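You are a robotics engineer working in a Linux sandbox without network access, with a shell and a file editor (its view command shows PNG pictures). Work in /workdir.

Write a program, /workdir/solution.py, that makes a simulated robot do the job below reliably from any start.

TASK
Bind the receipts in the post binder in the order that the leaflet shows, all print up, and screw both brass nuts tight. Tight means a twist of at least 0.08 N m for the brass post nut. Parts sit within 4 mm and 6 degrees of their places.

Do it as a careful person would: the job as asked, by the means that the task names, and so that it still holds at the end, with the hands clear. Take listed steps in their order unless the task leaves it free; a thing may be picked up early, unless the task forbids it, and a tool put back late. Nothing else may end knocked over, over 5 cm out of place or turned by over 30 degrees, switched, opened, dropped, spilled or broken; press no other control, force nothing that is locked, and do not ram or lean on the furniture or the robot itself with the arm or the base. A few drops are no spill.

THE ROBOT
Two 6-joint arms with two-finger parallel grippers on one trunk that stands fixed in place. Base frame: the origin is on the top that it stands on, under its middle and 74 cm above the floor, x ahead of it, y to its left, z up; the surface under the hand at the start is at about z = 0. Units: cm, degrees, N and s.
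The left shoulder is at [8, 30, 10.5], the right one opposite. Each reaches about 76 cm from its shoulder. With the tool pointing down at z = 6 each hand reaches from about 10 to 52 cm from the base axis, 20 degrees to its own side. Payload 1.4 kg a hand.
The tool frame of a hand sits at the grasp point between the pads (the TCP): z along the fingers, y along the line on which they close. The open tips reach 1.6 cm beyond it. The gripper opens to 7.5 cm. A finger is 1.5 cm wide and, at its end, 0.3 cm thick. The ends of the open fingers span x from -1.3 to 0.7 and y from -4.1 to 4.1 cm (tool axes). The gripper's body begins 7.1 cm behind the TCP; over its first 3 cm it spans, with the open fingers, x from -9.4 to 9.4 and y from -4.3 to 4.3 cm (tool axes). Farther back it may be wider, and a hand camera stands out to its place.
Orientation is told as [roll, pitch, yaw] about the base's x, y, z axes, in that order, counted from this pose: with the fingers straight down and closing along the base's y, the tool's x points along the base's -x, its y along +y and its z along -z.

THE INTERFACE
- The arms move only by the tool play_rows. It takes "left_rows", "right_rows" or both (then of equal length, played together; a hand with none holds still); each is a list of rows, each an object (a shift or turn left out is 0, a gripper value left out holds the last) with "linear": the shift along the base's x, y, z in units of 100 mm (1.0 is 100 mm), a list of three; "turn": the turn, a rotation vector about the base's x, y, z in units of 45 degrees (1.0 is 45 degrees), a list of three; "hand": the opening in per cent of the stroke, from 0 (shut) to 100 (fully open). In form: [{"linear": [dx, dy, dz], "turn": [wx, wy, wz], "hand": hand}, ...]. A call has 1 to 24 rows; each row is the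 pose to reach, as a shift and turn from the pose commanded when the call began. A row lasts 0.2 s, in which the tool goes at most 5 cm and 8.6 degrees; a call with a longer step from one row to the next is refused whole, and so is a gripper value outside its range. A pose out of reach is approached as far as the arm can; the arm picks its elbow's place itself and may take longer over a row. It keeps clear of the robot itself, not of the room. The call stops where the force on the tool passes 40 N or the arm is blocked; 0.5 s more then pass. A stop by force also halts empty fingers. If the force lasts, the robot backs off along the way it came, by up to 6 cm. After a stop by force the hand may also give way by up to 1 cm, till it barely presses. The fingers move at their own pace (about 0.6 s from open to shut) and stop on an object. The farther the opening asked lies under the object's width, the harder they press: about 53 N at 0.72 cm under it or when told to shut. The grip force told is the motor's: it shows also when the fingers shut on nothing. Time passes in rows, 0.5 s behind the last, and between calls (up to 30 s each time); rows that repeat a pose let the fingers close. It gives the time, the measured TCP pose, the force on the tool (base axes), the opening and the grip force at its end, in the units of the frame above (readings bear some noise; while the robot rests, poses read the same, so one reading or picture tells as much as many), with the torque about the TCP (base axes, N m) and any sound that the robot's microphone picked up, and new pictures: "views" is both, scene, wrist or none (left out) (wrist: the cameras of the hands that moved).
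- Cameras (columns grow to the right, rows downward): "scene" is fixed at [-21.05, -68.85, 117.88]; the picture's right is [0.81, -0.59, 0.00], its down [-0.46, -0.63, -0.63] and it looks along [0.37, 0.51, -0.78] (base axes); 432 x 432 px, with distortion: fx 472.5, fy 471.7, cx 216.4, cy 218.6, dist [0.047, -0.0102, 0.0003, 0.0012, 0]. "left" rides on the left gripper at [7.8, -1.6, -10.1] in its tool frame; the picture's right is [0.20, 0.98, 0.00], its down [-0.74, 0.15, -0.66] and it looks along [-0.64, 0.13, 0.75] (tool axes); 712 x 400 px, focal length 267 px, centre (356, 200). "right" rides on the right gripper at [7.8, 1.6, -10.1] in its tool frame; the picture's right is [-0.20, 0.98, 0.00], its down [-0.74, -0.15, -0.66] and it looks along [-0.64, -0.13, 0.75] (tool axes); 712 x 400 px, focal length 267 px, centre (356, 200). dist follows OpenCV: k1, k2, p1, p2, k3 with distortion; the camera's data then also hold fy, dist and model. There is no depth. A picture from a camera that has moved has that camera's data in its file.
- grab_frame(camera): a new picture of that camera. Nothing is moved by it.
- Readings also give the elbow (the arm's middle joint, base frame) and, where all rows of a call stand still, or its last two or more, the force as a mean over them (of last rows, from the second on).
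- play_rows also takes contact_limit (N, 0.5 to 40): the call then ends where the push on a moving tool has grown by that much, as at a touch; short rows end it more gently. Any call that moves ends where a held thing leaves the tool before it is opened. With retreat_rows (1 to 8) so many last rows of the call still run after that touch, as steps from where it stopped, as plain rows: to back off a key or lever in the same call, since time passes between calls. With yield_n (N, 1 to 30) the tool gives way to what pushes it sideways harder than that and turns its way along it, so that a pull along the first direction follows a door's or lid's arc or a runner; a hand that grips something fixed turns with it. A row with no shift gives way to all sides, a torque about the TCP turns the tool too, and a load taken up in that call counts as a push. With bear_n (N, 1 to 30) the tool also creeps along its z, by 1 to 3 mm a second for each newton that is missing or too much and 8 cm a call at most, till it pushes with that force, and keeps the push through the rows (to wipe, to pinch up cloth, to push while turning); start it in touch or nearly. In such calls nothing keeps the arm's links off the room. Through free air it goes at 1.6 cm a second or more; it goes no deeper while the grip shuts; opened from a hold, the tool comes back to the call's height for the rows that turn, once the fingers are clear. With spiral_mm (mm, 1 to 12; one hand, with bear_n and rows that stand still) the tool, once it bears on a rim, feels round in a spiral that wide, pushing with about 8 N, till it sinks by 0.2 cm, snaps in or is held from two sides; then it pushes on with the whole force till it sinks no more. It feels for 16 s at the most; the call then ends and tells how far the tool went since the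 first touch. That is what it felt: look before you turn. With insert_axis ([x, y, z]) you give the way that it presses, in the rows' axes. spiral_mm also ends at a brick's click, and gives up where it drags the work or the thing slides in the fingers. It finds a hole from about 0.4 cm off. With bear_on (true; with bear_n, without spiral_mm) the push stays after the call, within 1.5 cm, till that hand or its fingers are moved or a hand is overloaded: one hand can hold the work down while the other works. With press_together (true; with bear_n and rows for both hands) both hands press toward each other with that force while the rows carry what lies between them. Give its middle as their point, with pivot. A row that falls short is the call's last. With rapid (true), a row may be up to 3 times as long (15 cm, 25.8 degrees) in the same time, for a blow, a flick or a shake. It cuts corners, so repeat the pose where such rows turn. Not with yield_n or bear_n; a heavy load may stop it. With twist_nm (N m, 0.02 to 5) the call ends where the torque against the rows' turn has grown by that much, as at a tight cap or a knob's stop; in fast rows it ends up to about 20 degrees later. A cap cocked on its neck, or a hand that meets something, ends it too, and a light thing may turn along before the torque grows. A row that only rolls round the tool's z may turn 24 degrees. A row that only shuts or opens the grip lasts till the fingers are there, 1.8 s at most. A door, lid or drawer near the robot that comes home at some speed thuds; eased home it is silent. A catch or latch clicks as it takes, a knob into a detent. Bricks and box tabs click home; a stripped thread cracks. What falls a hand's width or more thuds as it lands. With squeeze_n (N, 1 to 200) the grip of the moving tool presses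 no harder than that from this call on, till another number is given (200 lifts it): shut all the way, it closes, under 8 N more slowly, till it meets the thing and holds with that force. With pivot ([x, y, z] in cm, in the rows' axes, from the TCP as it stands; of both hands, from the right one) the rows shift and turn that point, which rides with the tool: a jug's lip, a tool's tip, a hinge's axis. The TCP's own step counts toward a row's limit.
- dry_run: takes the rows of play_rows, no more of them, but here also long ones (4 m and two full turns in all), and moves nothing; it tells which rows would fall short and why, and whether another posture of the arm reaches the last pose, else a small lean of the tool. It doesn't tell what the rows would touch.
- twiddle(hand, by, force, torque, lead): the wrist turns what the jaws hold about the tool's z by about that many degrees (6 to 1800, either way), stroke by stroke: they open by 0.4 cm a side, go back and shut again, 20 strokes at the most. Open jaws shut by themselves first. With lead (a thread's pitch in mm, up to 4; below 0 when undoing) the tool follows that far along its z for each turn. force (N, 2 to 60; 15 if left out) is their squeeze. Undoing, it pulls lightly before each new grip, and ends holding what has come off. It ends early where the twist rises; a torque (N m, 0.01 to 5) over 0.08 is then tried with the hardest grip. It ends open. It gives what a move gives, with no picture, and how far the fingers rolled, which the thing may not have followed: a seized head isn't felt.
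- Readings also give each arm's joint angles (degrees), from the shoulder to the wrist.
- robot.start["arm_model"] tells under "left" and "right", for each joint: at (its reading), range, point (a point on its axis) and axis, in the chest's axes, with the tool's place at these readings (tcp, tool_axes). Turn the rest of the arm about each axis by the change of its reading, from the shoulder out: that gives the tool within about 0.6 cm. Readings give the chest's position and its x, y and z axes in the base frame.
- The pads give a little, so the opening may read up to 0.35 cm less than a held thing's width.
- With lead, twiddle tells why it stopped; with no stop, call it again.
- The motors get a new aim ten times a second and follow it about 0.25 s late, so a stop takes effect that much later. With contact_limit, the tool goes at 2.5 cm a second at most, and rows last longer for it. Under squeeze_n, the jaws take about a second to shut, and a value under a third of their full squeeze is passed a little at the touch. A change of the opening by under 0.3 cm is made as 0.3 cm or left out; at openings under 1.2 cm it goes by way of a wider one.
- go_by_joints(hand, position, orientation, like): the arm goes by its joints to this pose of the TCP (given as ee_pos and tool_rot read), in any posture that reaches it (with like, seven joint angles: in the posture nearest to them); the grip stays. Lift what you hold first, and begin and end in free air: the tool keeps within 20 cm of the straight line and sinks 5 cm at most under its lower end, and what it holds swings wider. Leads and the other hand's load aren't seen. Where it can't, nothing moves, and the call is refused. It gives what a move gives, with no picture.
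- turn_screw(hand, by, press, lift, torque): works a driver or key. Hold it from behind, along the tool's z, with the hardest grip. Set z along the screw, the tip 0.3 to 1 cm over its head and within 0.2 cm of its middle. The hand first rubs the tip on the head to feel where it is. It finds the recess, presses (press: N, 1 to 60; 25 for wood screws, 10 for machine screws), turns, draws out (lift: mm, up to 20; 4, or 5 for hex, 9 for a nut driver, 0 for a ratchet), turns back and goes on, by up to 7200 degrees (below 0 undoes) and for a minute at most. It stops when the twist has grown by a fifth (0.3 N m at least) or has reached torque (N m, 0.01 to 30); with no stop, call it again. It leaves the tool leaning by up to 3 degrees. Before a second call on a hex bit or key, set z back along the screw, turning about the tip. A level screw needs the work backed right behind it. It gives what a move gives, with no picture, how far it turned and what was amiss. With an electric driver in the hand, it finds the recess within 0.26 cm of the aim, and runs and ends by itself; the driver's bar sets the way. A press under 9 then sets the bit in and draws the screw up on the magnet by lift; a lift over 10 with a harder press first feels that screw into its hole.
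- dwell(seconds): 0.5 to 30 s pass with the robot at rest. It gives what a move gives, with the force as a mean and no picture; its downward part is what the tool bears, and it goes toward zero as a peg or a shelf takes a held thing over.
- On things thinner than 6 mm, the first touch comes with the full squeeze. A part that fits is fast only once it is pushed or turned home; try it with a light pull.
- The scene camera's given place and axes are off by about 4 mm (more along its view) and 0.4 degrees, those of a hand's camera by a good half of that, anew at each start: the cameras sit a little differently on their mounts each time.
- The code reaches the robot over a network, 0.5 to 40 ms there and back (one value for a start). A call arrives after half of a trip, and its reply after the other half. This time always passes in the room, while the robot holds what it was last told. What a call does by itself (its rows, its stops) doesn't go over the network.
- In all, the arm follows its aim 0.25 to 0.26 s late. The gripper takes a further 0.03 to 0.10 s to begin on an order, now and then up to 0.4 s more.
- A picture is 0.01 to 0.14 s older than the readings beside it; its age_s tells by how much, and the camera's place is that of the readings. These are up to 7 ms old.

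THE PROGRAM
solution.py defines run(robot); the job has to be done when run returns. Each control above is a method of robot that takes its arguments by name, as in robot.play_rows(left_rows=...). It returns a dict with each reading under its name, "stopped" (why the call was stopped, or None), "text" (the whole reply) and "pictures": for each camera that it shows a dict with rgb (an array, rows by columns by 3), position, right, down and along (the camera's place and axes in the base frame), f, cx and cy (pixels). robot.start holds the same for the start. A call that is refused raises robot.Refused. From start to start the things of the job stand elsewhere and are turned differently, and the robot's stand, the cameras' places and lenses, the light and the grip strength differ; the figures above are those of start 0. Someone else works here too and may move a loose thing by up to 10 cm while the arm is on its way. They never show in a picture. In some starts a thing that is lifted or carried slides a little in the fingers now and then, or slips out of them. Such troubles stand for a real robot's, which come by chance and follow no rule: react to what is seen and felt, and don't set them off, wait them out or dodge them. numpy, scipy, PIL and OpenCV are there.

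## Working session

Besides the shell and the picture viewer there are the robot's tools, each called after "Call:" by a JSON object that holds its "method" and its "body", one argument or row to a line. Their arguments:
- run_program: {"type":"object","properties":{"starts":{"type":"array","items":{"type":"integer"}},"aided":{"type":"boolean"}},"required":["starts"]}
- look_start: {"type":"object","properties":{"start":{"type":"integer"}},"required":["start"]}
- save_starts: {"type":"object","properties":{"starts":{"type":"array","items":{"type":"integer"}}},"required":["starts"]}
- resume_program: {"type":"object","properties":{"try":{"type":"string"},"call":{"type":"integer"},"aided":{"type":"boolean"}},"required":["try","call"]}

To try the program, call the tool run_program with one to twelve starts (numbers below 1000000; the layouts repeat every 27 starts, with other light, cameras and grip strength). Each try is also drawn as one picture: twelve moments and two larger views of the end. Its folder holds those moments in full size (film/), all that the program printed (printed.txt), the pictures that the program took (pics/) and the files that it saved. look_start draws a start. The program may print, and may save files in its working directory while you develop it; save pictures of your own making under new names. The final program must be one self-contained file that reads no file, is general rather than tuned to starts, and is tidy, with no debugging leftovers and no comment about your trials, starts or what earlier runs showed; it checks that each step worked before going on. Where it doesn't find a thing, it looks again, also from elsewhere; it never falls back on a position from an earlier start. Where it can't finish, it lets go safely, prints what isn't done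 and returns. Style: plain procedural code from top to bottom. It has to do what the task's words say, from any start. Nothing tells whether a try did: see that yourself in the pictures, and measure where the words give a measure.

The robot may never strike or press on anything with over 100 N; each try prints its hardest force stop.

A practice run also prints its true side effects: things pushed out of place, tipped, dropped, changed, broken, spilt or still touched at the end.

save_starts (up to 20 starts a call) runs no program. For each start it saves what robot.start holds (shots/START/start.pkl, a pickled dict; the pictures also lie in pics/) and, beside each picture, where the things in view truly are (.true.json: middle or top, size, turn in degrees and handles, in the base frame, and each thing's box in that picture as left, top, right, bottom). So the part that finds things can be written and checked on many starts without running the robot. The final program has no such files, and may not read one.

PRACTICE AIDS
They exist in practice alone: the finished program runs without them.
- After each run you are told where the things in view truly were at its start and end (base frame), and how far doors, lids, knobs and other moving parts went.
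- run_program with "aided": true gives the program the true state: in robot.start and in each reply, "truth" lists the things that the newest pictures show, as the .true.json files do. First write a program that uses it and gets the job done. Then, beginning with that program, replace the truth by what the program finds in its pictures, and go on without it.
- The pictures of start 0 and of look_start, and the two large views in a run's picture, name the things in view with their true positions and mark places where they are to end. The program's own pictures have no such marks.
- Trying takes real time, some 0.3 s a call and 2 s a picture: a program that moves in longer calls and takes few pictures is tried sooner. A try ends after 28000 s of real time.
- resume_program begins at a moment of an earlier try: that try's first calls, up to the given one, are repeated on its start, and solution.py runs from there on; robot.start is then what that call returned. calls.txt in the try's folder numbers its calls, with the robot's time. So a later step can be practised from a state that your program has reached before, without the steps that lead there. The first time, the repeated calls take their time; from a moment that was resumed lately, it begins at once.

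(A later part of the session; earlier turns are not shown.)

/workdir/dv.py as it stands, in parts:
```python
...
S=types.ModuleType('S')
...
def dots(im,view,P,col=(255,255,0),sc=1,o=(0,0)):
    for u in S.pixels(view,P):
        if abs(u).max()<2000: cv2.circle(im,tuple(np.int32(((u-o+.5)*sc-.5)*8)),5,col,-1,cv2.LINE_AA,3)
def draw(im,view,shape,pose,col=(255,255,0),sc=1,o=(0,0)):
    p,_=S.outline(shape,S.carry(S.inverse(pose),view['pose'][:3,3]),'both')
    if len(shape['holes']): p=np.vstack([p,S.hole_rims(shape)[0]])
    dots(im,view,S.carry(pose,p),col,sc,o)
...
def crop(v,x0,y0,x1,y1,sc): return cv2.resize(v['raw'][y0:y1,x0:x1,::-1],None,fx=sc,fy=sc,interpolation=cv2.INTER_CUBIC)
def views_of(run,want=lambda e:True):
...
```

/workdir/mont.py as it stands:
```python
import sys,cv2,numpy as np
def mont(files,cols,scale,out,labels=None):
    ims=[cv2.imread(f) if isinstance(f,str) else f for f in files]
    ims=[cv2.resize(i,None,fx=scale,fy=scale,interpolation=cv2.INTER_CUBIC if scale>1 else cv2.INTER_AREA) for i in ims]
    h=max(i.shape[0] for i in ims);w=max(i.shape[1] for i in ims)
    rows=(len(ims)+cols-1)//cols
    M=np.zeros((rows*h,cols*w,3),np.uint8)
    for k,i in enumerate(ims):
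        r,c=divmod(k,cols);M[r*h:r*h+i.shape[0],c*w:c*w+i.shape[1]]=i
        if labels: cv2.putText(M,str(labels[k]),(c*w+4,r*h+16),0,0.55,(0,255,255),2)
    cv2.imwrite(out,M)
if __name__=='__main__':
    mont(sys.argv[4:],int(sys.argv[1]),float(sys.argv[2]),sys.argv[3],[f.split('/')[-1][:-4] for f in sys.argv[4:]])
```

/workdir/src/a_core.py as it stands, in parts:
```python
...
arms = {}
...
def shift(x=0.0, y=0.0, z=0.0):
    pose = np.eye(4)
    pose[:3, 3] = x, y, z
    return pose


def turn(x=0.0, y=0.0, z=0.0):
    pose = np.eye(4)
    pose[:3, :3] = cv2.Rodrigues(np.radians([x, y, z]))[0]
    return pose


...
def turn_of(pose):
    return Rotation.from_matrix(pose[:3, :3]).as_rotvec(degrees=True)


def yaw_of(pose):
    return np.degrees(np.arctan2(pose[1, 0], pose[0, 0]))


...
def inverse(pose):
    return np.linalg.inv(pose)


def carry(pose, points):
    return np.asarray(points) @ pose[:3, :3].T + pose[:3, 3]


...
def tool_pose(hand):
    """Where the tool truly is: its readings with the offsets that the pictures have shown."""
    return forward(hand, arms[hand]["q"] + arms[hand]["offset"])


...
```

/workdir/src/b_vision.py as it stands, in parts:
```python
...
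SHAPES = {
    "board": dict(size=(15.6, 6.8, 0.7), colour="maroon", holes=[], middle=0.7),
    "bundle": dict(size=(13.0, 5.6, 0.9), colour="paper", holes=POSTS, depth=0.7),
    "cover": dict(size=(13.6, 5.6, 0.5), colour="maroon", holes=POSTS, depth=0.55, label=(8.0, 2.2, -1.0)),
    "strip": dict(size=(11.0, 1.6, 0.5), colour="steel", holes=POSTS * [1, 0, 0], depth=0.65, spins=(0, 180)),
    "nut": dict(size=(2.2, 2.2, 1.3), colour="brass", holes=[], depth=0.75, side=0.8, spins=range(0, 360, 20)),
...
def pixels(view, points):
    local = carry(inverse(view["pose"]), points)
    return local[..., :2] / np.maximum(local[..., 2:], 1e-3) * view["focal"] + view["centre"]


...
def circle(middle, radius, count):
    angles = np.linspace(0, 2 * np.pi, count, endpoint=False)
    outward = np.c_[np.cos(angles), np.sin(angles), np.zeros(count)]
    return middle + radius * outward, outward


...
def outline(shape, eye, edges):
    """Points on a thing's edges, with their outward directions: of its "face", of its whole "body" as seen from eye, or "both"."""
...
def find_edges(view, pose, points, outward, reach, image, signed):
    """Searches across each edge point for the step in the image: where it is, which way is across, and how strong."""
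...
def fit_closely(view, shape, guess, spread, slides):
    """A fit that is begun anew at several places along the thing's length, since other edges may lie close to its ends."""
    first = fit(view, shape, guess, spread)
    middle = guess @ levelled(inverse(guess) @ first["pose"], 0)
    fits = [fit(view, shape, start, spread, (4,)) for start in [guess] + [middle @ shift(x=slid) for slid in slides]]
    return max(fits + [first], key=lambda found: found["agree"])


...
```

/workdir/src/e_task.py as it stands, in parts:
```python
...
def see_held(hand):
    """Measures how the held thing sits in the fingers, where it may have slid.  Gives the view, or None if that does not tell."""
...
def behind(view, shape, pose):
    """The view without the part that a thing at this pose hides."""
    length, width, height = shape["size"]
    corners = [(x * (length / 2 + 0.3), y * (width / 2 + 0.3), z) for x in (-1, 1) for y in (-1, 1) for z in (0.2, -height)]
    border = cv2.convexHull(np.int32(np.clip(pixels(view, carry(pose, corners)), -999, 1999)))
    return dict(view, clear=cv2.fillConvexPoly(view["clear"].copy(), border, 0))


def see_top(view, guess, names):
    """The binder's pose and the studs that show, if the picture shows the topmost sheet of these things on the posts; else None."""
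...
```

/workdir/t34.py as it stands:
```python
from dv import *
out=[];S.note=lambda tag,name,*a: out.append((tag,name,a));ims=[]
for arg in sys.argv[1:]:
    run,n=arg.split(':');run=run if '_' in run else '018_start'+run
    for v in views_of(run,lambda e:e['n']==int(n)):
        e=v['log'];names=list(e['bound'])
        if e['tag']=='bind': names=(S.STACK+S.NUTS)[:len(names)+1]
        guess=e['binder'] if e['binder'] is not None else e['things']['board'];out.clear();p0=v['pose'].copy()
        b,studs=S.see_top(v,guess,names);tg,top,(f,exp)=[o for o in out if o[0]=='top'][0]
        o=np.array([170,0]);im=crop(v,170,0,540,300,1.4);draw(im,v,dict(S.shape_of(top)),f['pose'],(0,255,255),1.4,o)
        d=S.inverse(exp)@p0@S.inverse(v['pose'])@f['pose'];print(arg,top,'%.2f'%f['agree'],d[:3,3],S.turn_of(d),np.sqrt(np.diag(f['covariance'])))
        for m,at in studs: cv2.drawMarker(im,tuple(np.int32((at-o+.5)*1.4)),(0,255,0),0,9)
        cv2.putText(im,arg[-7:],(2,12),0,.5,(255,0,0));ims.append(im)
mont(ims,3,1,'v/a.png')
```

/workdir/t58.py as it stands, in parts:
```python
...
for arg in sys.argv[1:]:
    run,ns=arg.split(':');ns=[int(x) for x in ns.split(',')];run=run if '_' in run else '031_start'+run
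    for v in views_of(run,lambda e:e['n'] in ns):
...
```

View /workdir/v/a.png

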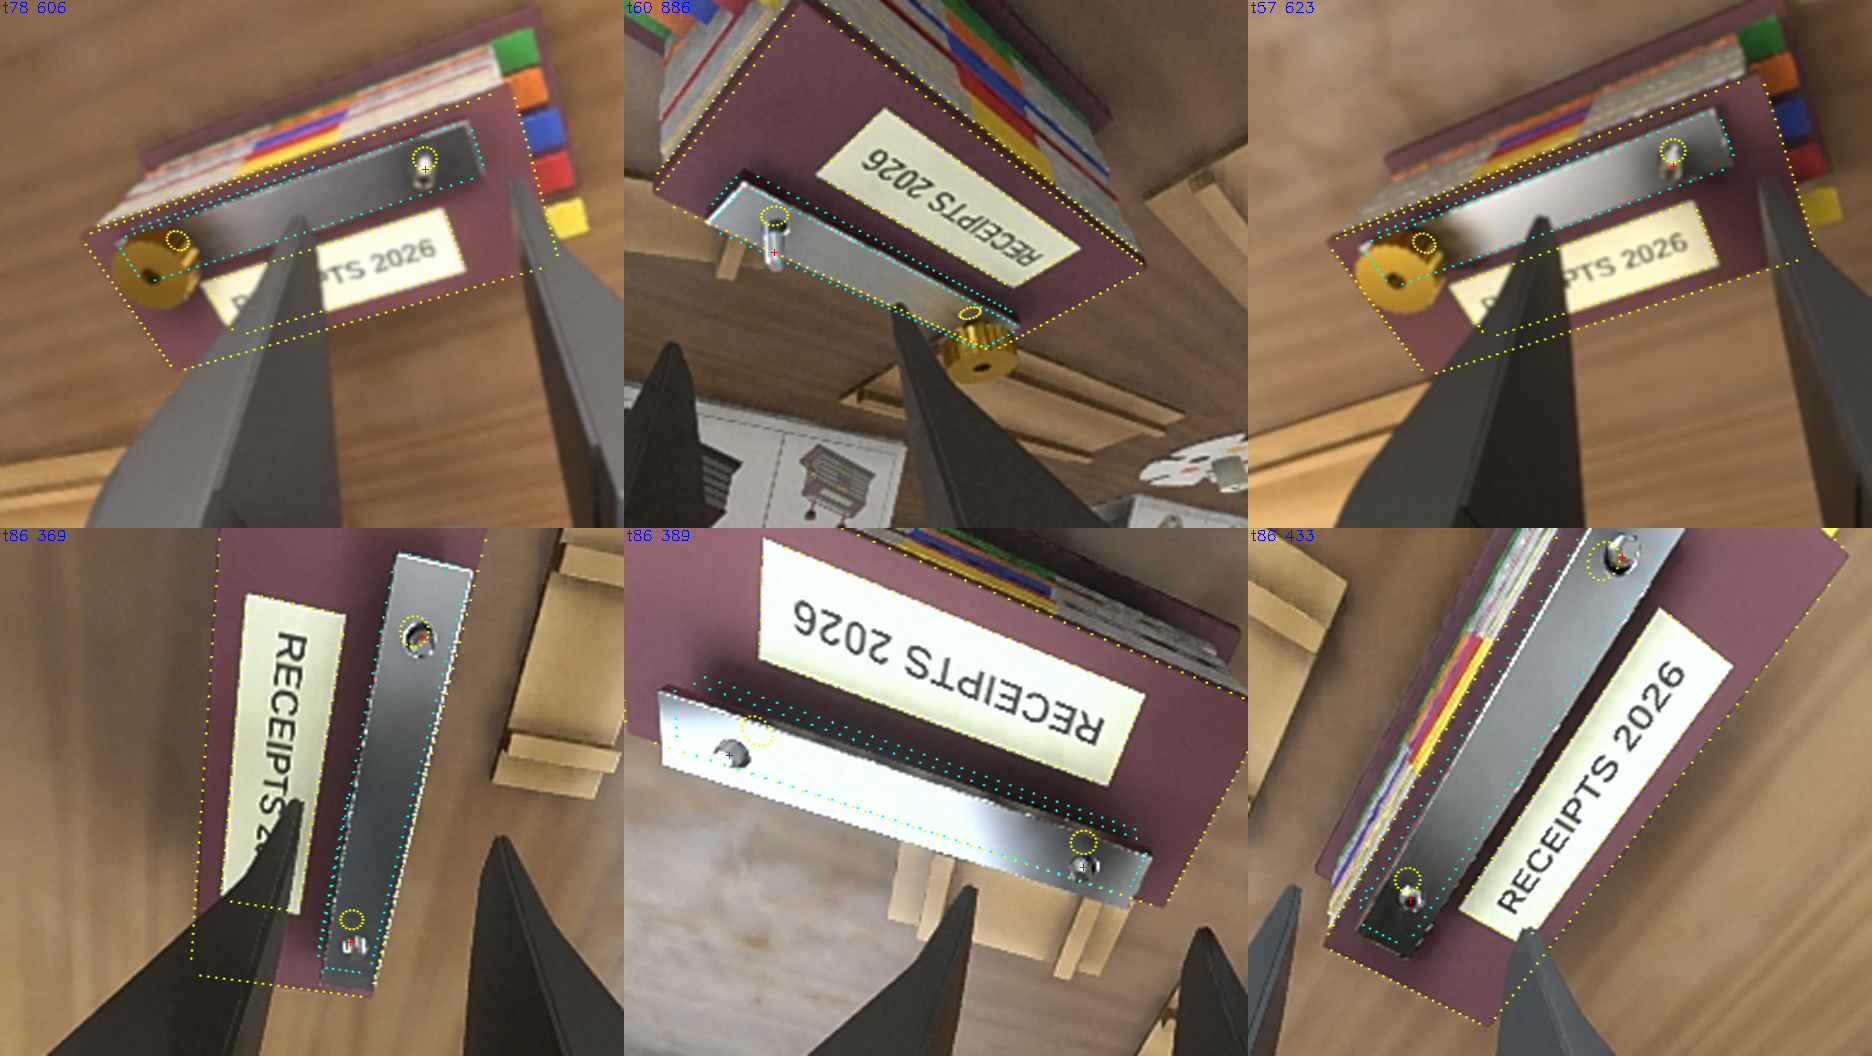

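```bash
cd /workdir; cat > t59.py <<'E'
from dv import *
ims=[];out=[];S.note=lambda tag,name,*a: out.append((tag,name,a))
for arg in sys.argv[1:]:
    run,ns=arg.split(':');ns=[int(x) for x in ns.split(',')];run=run if '_' in run else '031_start'+run
    for v in views_of(run,lambda e:e['n'] in ns):
        e=v['log'];h=v['hand'];S.look=lambda hand:v;S.arms[h]['squeeze']=50;out.clear();S.see_held(h);f=[o for o in out if o[0]=='held'][0][2][0]
        g=S.inverse(S.tool_pose(h))@f['pose'];print(run,e['n'],'%.2f'%f['agree'],g[:3,3],S.turn_of(f['pose']@S.turn(z=-S.yaw_of(f['pose']))),[ (o[2][0],round(o[2][1],2)) for o in out if o[0]=='stud'])
        o=(285,0);im=crop(v,285,0,425,260,2.8);draw(im,v,S.SHAPES['strip'],f['pose'],sc=2.8,o=o);cv2.putText(im,'%s %d'%(run[-2:],e['n']),(2,12),0,.5,(255,0,0));ims.append(im)
mont(ims,5,1,'v/a.png')
E
python3 t59.py 60:601,611 71:497 57:462 81:464
```

```text
031_start60 601 0.71 [-0.43  0.06  1.72] [-2.16 -1.76  0.03] [(array([-1.75, -3.25]), np.float32(0.53)), (array([-0.5 , -0.75]), np.float32(0.63))]
031_start60 611 0.65 [-0.43  0.04  1.69] [-2.24 -2.41  0.05] [(array([-1.75, -3.  ]), np.float32(0.53)), (array([-1.  , -0.25]), np.float32(0.63))]
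031_start71 497 0.73 [-0.32  0.04  1.16] [ 3.75 -3.27 -0.11] [(array([ 0., -1.]), np.float32(0.59)), (array([0., 0.]), np.float32(0.65))]
031_start57 462 0.69 [-0.09 -0.03  1.2 ] [2.24 2.22 0.04] [(array([ 1.5 , -2.25]), np.float32(0.5)), (array([ 0.5, -0.5]), np.float32(0.3))]
031_start81 464 0.80 [-0.18  0.01  1.29] [-1.68  1.79 -0.03] [(array([ 0. , -1.5]), np.float32(0.42)), (array([-1.  , -0.25]), np.float32(0.56))]
```

View /workdir/v/a.png

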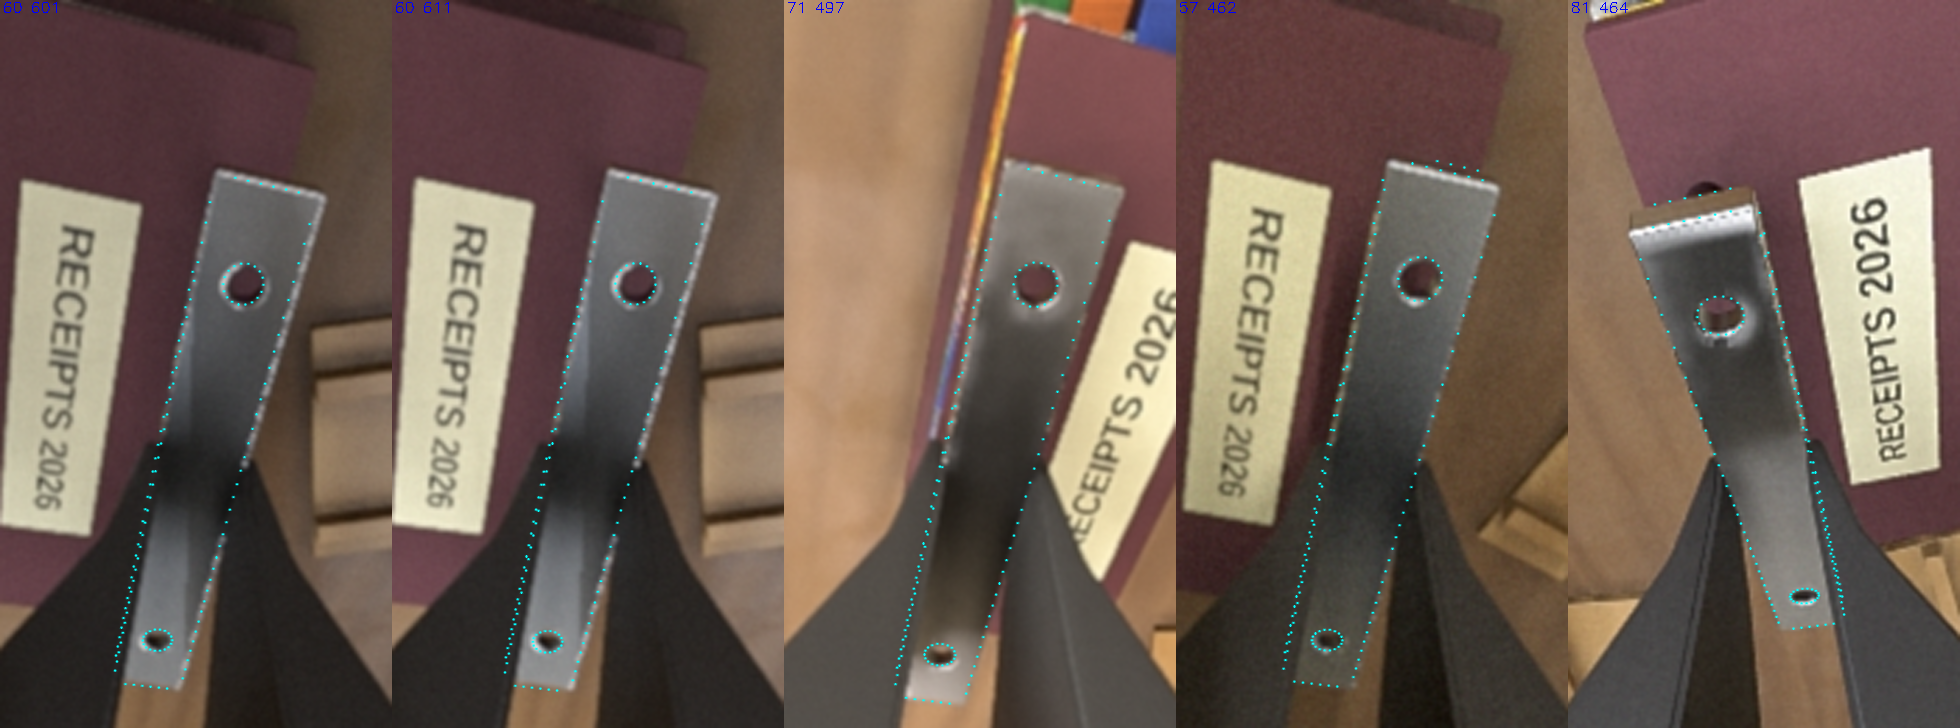

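```bash
cd /workdir; cat > t60.py <<'E'
from dv import *
# strip seated on cover: edge residuals; nut seated: radius & side
for d in sorted(glob.glob('runs/031*')+glob.glob('runs/029*')):
    run=d.split('/')[1];k=0
    def want(e):
        s=e['truth'].get('steel clamp strip');return e['tag'] in('bind','measure_binder') and s and s['foot_top_z'][1]==7.1 and s['foot_top_z'][0]==6.6 and e['binder'] is not None
    for v in views_of(run,want):
        k+=1
        if k>4: break
        e=v['log'];ov=S.behind(v,S.SHAPES['strip'],e['binder']@S.shift(0,1.7,6.5));f=S.fit_closely(ov,S.SHAPES['cover'],e['binder']@S.shift(z=6),[1,1,.6,2,2,5],(0,-.35,.35))
        if f['agree']<.9: continue
        p=f['pose']@S.shift(0,1.7,.5);eye=S.carry(S.inverse(p),v['pose'][:3,3]);out=[]
        for mode in('face','body'):
            pts,ow=S.outline(S.SHAPES['strip'],eye,mode);ed,ac,st,seen=S.find_edges(v,p,pts,ow,4,v['rgb'],False)
            at=S.pixels(v,S.carry(p,pts));sc=((S.pixels(v,S.carry(p,pts+.1*ow))-at)*ac).sum(axis=1)/.1;r=((ed-at)*ac).sum(axis=1)/sc;g=st>7
            fe=((eye-pts)*ow).sum(axis=1)>0
            out.append([np.median(r[m]) if m.sum()>2 else np.nan for m in(g&(ow[:,1]!=0)&fe,g&(ow[:,1]!=0)&~fe,g&(ow[:,0]!=0)&fe,g&(ow[:,0]!=0)&~fe)])
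        print(run[-2:],e['n'],e['tag'][:4],'eye',eye.round(),'near long/far long/near end/far end',*np.array(out))
E
python3 t60.py | sed 's/near long.*far end//; s/  */ /g' | cut -c1-150 | head -40
```

```text
59 1322 meas eye [-1. -7. 15.] [-0.11 0.17 nan -0. ] [-0.18 0.17 nan -0. ]
59 1337 bind eye [-1. -8. 13.] [-0.09 0.13 nan -0.01] [ 0.06 0.13 nan -0.01]
59 1340 meas eye [-1. -8. 15.] [-0.09 0.15 nan 0. ] [-0.17 0.15 nan 0. ]
61 509 bind eye [-7. -2. 14.] [-0.08 0.1 -0.03 0.02] [-0.12 0.1 -0.08 0.02]
61 512 meas eye [-9. 2. 16.] [ 0.11 -0.07 -0.04 nan] [ 0.06 -0.07 -0.16 nan]
61 529 bind eye [-9. 3. 15.] [ 0.09 -0.05 -0.02 nan] [ 0.01 -0.05 -0.14 nan]
61 532 meas eye [-4. -7. 15.] [-0.02 0.03 nan -0.01] [-0.23 0.03 nan -0.01]
57 477 bind eye [-8. -2. 14.] [ 0.03 0. 0.08 -0.08] [-0.02 0. -0.02 -0.08]
57 482 meas eye [ 5. -9. 11.] [ 0.1 -0.1 nan 0.01] [-0.23 -0.1 nan 0.01]
57 505 bind eye [ 4. -9. 10.] [ 0.1 -0.09 nan 0. ] [-0.23 -0.09 nan 0. ]
57 509 meas eye [-7. -8. 15.] [ 0.07 0.01 0.08 -0.06] [-0.15 0.01 0.04 -0.06]
63 453 bind eye [-10. -2. 12.] [-0.01 0. -0. -0.01] [-0.05 0. nan -0.01]
63 456 meas eye [-6. -7. 14.] [ 0.01 -0. -0.01 -0.02] [-0.2 -0. -0.04 -0.02]
63 480 bind eye [-7. -8. 13.] [ 0.01 -0.01 -0.02 -0.01] [-0.25 -0.01 -0.06 -0.01]
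63 483 meas eye [-7. -7. 14.] [ 0.01 0.01 -0.01 -0.02] [-0.21 0.01 -0.05 -0.02]
71 711 bind eye [ 7. -8. 14.] [ 0. -0.02 -0.05 -0.16] [-0.23 -0.02 -0.09 -0.16]
71 714 meas eye [ 7. -7. 15.] [-0. -0.01 -0.03 -0.24] [-0.21 -0.01 -0.07 -0.24]
78 447 bind eye [-11. -2. 12.] [ 0.11 -0.03 0.01 0.43] [ 0.09 -0.03 nan 0.43]
78 469 meas eye [-7. -8. 15.] [ 0.11 -0.13 -0.03 -0.01] [-0.11 -0.13 -0.07 -0.01]
78 489 bind eye [-6. -8. 14.] [ 0.1 -0.09 -0.04 -0.01] [-0.14 -0.09 -0.07 -0.01]
78 492 meas eye [-7. -8. 15.] [ 0.1 -0.09 -0.03 -0.01] [-0.12 -0.09 -0.09 -0.01]
81 478 bind eye [10. -2. 13.] [-0.07 0.08 0.14 -0.1 ] [-0.11 0.08 -0.04 -0.1 ]
81 481 meas eye [-1. 6. 16.] [ 0.12 -0.09 nan -0. ] [-0.03 -0.09 nan -0. ]
81 498 bind eye [-1. 6. 16.] [ 0.13 -0.09 nan 0.05] [-0.04 -0.09 nan 0.05]
81 503 meas eye [-8. -7. 15.] [-0.04 0.03 -0.17 0.15] [-0.25 0.03 nan 0.15]
86 714 meas eye [-1. -9. 13.] [-0.04 0.05 nan -0.03] [ nan 0.05 nan -0.03]
86 719 meas eye [-1. -9. 13.] [-0.04 0.05 nan -0.03] [ nan 0.05 nan -0.03]
86 724 meas eye [-1. -9. 13.] [-0.04 0.05 nan -0.02] [ nan 0.05 nan -0.02]
86 729 meas eye [-1. -9. 13.] [-0.03 0.05 nan -0.03] [ nan 0.05 nan -0.03]
```

```bash
cd /workdir; f() { ./nt $1 $2 $3 200 260 | sed 's/T\[32.5, [0-9.]*\] y-90.0 t0 z\[0.0, 8.3\]//; s/F \[\([^]]*\)\] T \[[^]]*\]/F[\1]/' | cut -c1-${5:-130} | head -$4; }; f 031_start71 30 115 44
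```

```text
[42] == plan green card left straight lean 0 along -0 [0. 0. 0.2] [ 0. 0. -0.] from [15.86 68.03 1.5 ] [ 0. 0. 16.75]
[44] stud [ 0. -0.25] 0.03
[44] stud [0.25 0.25] 0.02
[44] top board ag 0.34 seen 1.00 d [ 0.21 -0.92 -0.18] [-0.63 -0.18 5.64]  
[44] stud [ 0.75 -1.5 ] 0.48
[44] stud [ 0.25 -2.5 ] 0.35
[44] top board ag 0.92 seen 0.91 d [ 0.4 -2.29 -0.26] [-0.52 1.31 5.38]  
[47] stud [ 2.5 -7.5] 0.17
[47] stud [ 1.25 -1. ] 0.47
[47] top board ag 0.87 seen 0.81 d [ 0.11 -0.21 -0.25] [0.12 0.75 0.14]  
[47] studs [-0.3 0.22] [ 0.02 -0.02 0. -0. ]
[50] close green card [-1.02 0.39 0.07] [0. 0. 0.5] T[15.0, 68.5] y17.0 t0 z[1.3, 1.5]
[52] gripped [-0.02 -0.03 0.01] F[-0.5, 1.1, 4.1] w 5.51 g 58.2
[54] held green card ag 0.88 seen 0.77 d [-0.03 -0.01 0.01] [-0.41 0.06 0.16] T[14.9, 68.3] y17.0 t1 z[5.1, 5.5] 
[56] held green card ag 0.97 seen 0.77 d [-0.02 -0. 0.02] [ 0.61 -0.16 -0.04] T[32.1, 36.8] y-90.0 t0 z[10.0, 10.3] 
[58] dip [0.04 0.06] exp [0.07 0.02] gap 0.20 sunk -0.13 
[60] held green card ag 0.93 seen 0.77 d [-0. 0. -0.02] [ 0.02 -0.44 -0.09] T[32.7, 37.1] y-90.0 t2 z[9.4, 10.0] 
[62] dip [0.11 0.04] exp [0.07 0.02] gap 0.56 sunk -0.09 
[64] held green card ag 0.91 seen 0.77 d [-0. -0.01 0.01] [-0.05 -0.4 -0.01] T[32.8, 37.0] y-90.0 t2 z[9.4, 10.0] 
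[66] dip [0.11 0. ] exp [0.07 0.02] gap 0.63 sunk -0.13 
[68] held green card ag 0.89 seen 0.77 d [-0. 0. -0.] [-0.27 -0.34 -0.05] T[32.8, 37.0] y-90.0 t2 z[9.4, 10.0] 
[70] dip [ 0.01 -0.07] exp [0.07 0.02] gap 0.54 sunk -0.07 
[72] held green card ag 0.89 seen 0.77 d [-0. -0. 0.] [-0.09 -0.37 -0.02] T[32.7, 36.9] y-90.0 t3 z[9.3, 9.9] 
[74] dip [-0.21 0.06] exp [0.07 0.02] gap 0.50 sunk -0.09 
[76] held green card ag 0.87 seen 0.77 d [-0. 0.01 -0.01] [-0.08 -0.53 -0.01] T[32.4, 37.0] y-90.0 t3 z[9.5, 10.1] 
[78] dip [0.17 0.27] exp [0.07 0.02] gap 0.57 sunk -0.10 
[80] held green card ag 0.91 seen 0.77 d [-0.01 -0.01 0.02] [-0.11 -0.31 0.03] T[32.8, 37.3] y-90.0 t2 z[9.4, 9.9] 
[82] dip [ 0.12 -0.24] exp [0.07 0.02] gap 0.52 sunk -0.15 
[83] TROUBLE green card the holes do not find the studs
[89] == plan green card left straight lean 8 along -0 [0. 0. 0.2] [-0. -0. 0.] from [14.71 68.08 1.5 ] [ 0. 0. 17.22]
[92] stud [-1. -1.] 0.52
[92] stud [0. 1.25] 0.51
[92] top board ag 0.97 seen 0.77 d [-0.04 0.04 -0.11] [ 0.23 -0.96 -0.32]  
[92] studs [-0.05 -1.82 0.53 1.28] [-0.12 -0.03 0.16 0.57]
[96] close green card [0.25 0.34 0.08] [0. 0. 0.1] T[15.2, 68.9] y16.0 t0 z[1.3, 1.5]
[98] gripped [ 0.06 0.1 -0.08] F[-1.2, 0.2, 4.0] w 5.51 g 57.8
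[100] held green card ag 0.81 seen 0.77 d [-0.01 0.09 -0.01] [-0.78 0.19 0.01] T[15.1, 68.6] y17.0 t1 z[5.1, 5.6] 
[102] held green card ag 0.89 seen 0.77 d [-0.05 0. 0.03] [-0.11 0.17 0.05] T[32.4, 37.3] y-90.0 t1 z[10.3, 10.6] 
[104] dip [0.15 0.04] exp [0.07 0.02] gap 0.53 sunk 1.05 
[105] press green card 1.2 2.3
[106] held green card ag 0.86 seen 0.77 d [ 0.03 -0.01 -0.02] [ 0.88 -0.35 -0.05] T[32.5, 37.2] y-90.0 t4 z[5.5, 6.3] 
[106] stud [ 3.5 -1.25] 0.41
[106] stud [1.25 1.25] 0.48
[107] lowered [0.06 0.09 0.28] F[4.0, 2.7, 0.9] w 5.51 g 57.5
```

```bash
cd /workdir; grep "top board" runs/031_start60/notes.txt | sed 's/ [0-9]*s\]/]/; s/  */ /g; s/T\[.*//' | head -24 | cut -c1-100;  python3 t34.py 031_start71:47 031_start71:92 031_start60:55 031_start60:58 031_start60:63 031_start60:80 031_start60:83 031_start60:85| cut -c1-150
```

```text
[55] top board ag 0.94 seen 1.00 d [-0.27 -0.27 -0.23] [-2.63 0.28 -0.65] 
[58] top board ag 0.94 seen 0.93 d [ 0.3 -0.07 -0.16] [ 1.35 -2.23 0. ] 
[60] top board ag 0.90 seen 1.00 d [-1.11 -0.08 0.17] [ 0.77 1.53 -1.25] 
[63] top board ag 0.92 seen 0.92 d [ 0.38 0.11 -0.3 ] [ 0.7 -2.04 -0.49] 
[65] top board ag 0.91 seen 1.00 d [-1.04 -0.27 0.14] [ 0.26 1.48 -1.14] 
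[68] top board ag 0.94 seen 0.92 d [ 0.4 0.12 -0.25] [ 0.54 -2.03 -0.51] 
[70] top board ag 0.90 seen 1.00 d [-0.93 -0.23 0.2 ] [ 0.21 1.47 -1.18] 
[73] top board ag 0.92 seen 0.93 d [ 0.38 0.12 -0.27] [ 0.61 -2.07 -0.54] 
[78] top board ag 0.94 seen 1.00 d [-0.88 0.01 0.02] [-0.62 0.95 -1.39] 
[81] top board ag 0.90 seen 0.80 d [ 0.67 0.06 -0.13] [ 1.54 -0.38 -0.26] 
[129] top board ag 0.91 seen 1.00 d [-0.28 -0.02 0. ] [-0.71 -2.16 -0.95] 
[131] top board ag 0.93 seen 0.95 d [-0.54 0.4 0.1 ] [-3.28 0.9 0.54] 
[134] top board ag 0.99 seen 1.00 d [ 0.19 -0.5 -0.18] [ 1.55 -2.39 -0.7 ] 
[136] top board ag 0.94 seen 0.94 d [-0.73 1.02 0.1 ] [-1.75 0.93 1.03] 
[139] top board ag 0.94 seen 1.00 d [ 0.23 -0.44 -0.22] [ 2.17 -2.02 -0.57] 
[141] top board ag 0.94 seen 0.94 d [-0.94 1.13 0.08] [-1.8 1.58 0.3 ] 
[144] top board ag 0.95 seen 1.00 d [ 0.27 -0.45 -0.21] [ 2.15 -2.25 -0.73] 
[150] top board ag 0.90 seen 0.84 d [ 0.05 0.03 -0.09] [ 0.49 -0.26 -0.93] 
[172] top board ag 0.83 seen 0.74 d [0.12 0.14 0.02] [0.07 0.3 0.02] 
[217] top board ag 0.91 seen 0.77 d [-0.12 -0. 0.01] [ 0.17 -0.05 0.09] 
031_start71:47 board 0.11 [ 0.26  0.05 -0.03] [-0.56  0.25  4.47] [0.48 1.   0.54 1.91 1.96 2.04]
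031_start71:92 board 0.97 [-0.04  0.04 -0.11] [ 0.23 -0.96 -0.32] [0.04 0.01 0.04 0.16 0.14 0.12]
031_start60:55 board 0.94 [-0.27 -0.27 -0.23] [-2.63  0.28 -0.65] [0.03 0.01 0.05 0.6  0.72 0.21]
031_start60:58 board 0.94 [-0.02  0.3  -0.16] [ 1.35 -2.24 -0.93] [0.01 0.01 0.05 1.06 0.39 0.13]
031_start60:63 board 0.92 [-0.16 -0.17 -0.3 ] [ 0.68 -2.04 -1.49] [0.02 0.01 0.05 1.03 0.45 0.13]
```

```bash
cd /workdir; cat > t61.py <<'E'
from dv import *
# bare board: replay see_top from the previous estimate, big crops
out=[];S.note=lambda tag,name,*a: out.append((tag,name,a));ims=[]
for arg in sys.argv[1:]:
    run,ns=arg.split(':');run=run if '_' in run else '031_start'+run
    for v in views_of(run,lambda e:e['n'] in [int(n) for n in ns.split(',')]):
        e=v['log'];guess=e['binder'] if e['binder'] is not None else e['things']['board'];out.clear()
        b,studs=S.see_top(v,guess,list(e['bound']));print(run[-2:],e['n'],[(o[2][0],round(float(o[2][1]),2)) for o in out if o[0]=='stud'][-2:])
        if b is None: b=guess
        u=S.pixels(v,S.carry(b,[[0,1,4]]))[0];o=np.int32(np.clip(u-[110,105],0,[492,190]));sc=2.2
        im=crop(v,o[0],o[1],o[0]+220,o[1]+210,sc);draw(im,v,S.SHAPES['board'],b,(0,255,255),sc,o)
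        for p in S.STUD_MIDDLES: dots(im,v,S.carry(b,S.circle(p+[0,0,.4],.25,8)[0]),(0,255,0),sc,o)
        for m,at in studs: cv2.drawMarker(im,tuple(np.int32((at-o+.5)*sc)),(0,0,255),0,7)
        cv2.putText(im,'%s %d'%(run[-2:],e['n']),(2,12),0,.5,(255,0,0));ims.append(im)
mont(ims,4,1,'v/a.png')
E
python3 t61.py 71:47,92 60:58,81,131,150,172,217
```

```text
71 47 [(array([ 2.5, -7.5]), 0.18), (array([ 1.25, -1.  ]), 0.47)]
71 92 [(array([-1., -1.]), 0.52), (array([0.  , 1.25]), 0.51)]
60 58 [(array([-1.25,  2.75]), 0.12), (array([0.25, 1.5 ]), 0.3)]
60 81 [(array([ 1.  , -0.75]), 0.45), (array([1.75, 1.75]), 0.41)]
60 131 [(array([-0.75, -3.5 ]), 0.33), (array([-0.25,  1.  ]), 0.3)]
60 150 [(array([ 1.25, -0.25]), 0.51), (array([0.  , 2.25]), 0.35)]
60 172 [(array([0.25, 3.75]), 0.37), (array([ 0.5 , -0.25]), 0.34)]
60 217 [(array([0.25, 2.  ]), 0.43), (array([1.5 , 2.25]), 0.35)]
```

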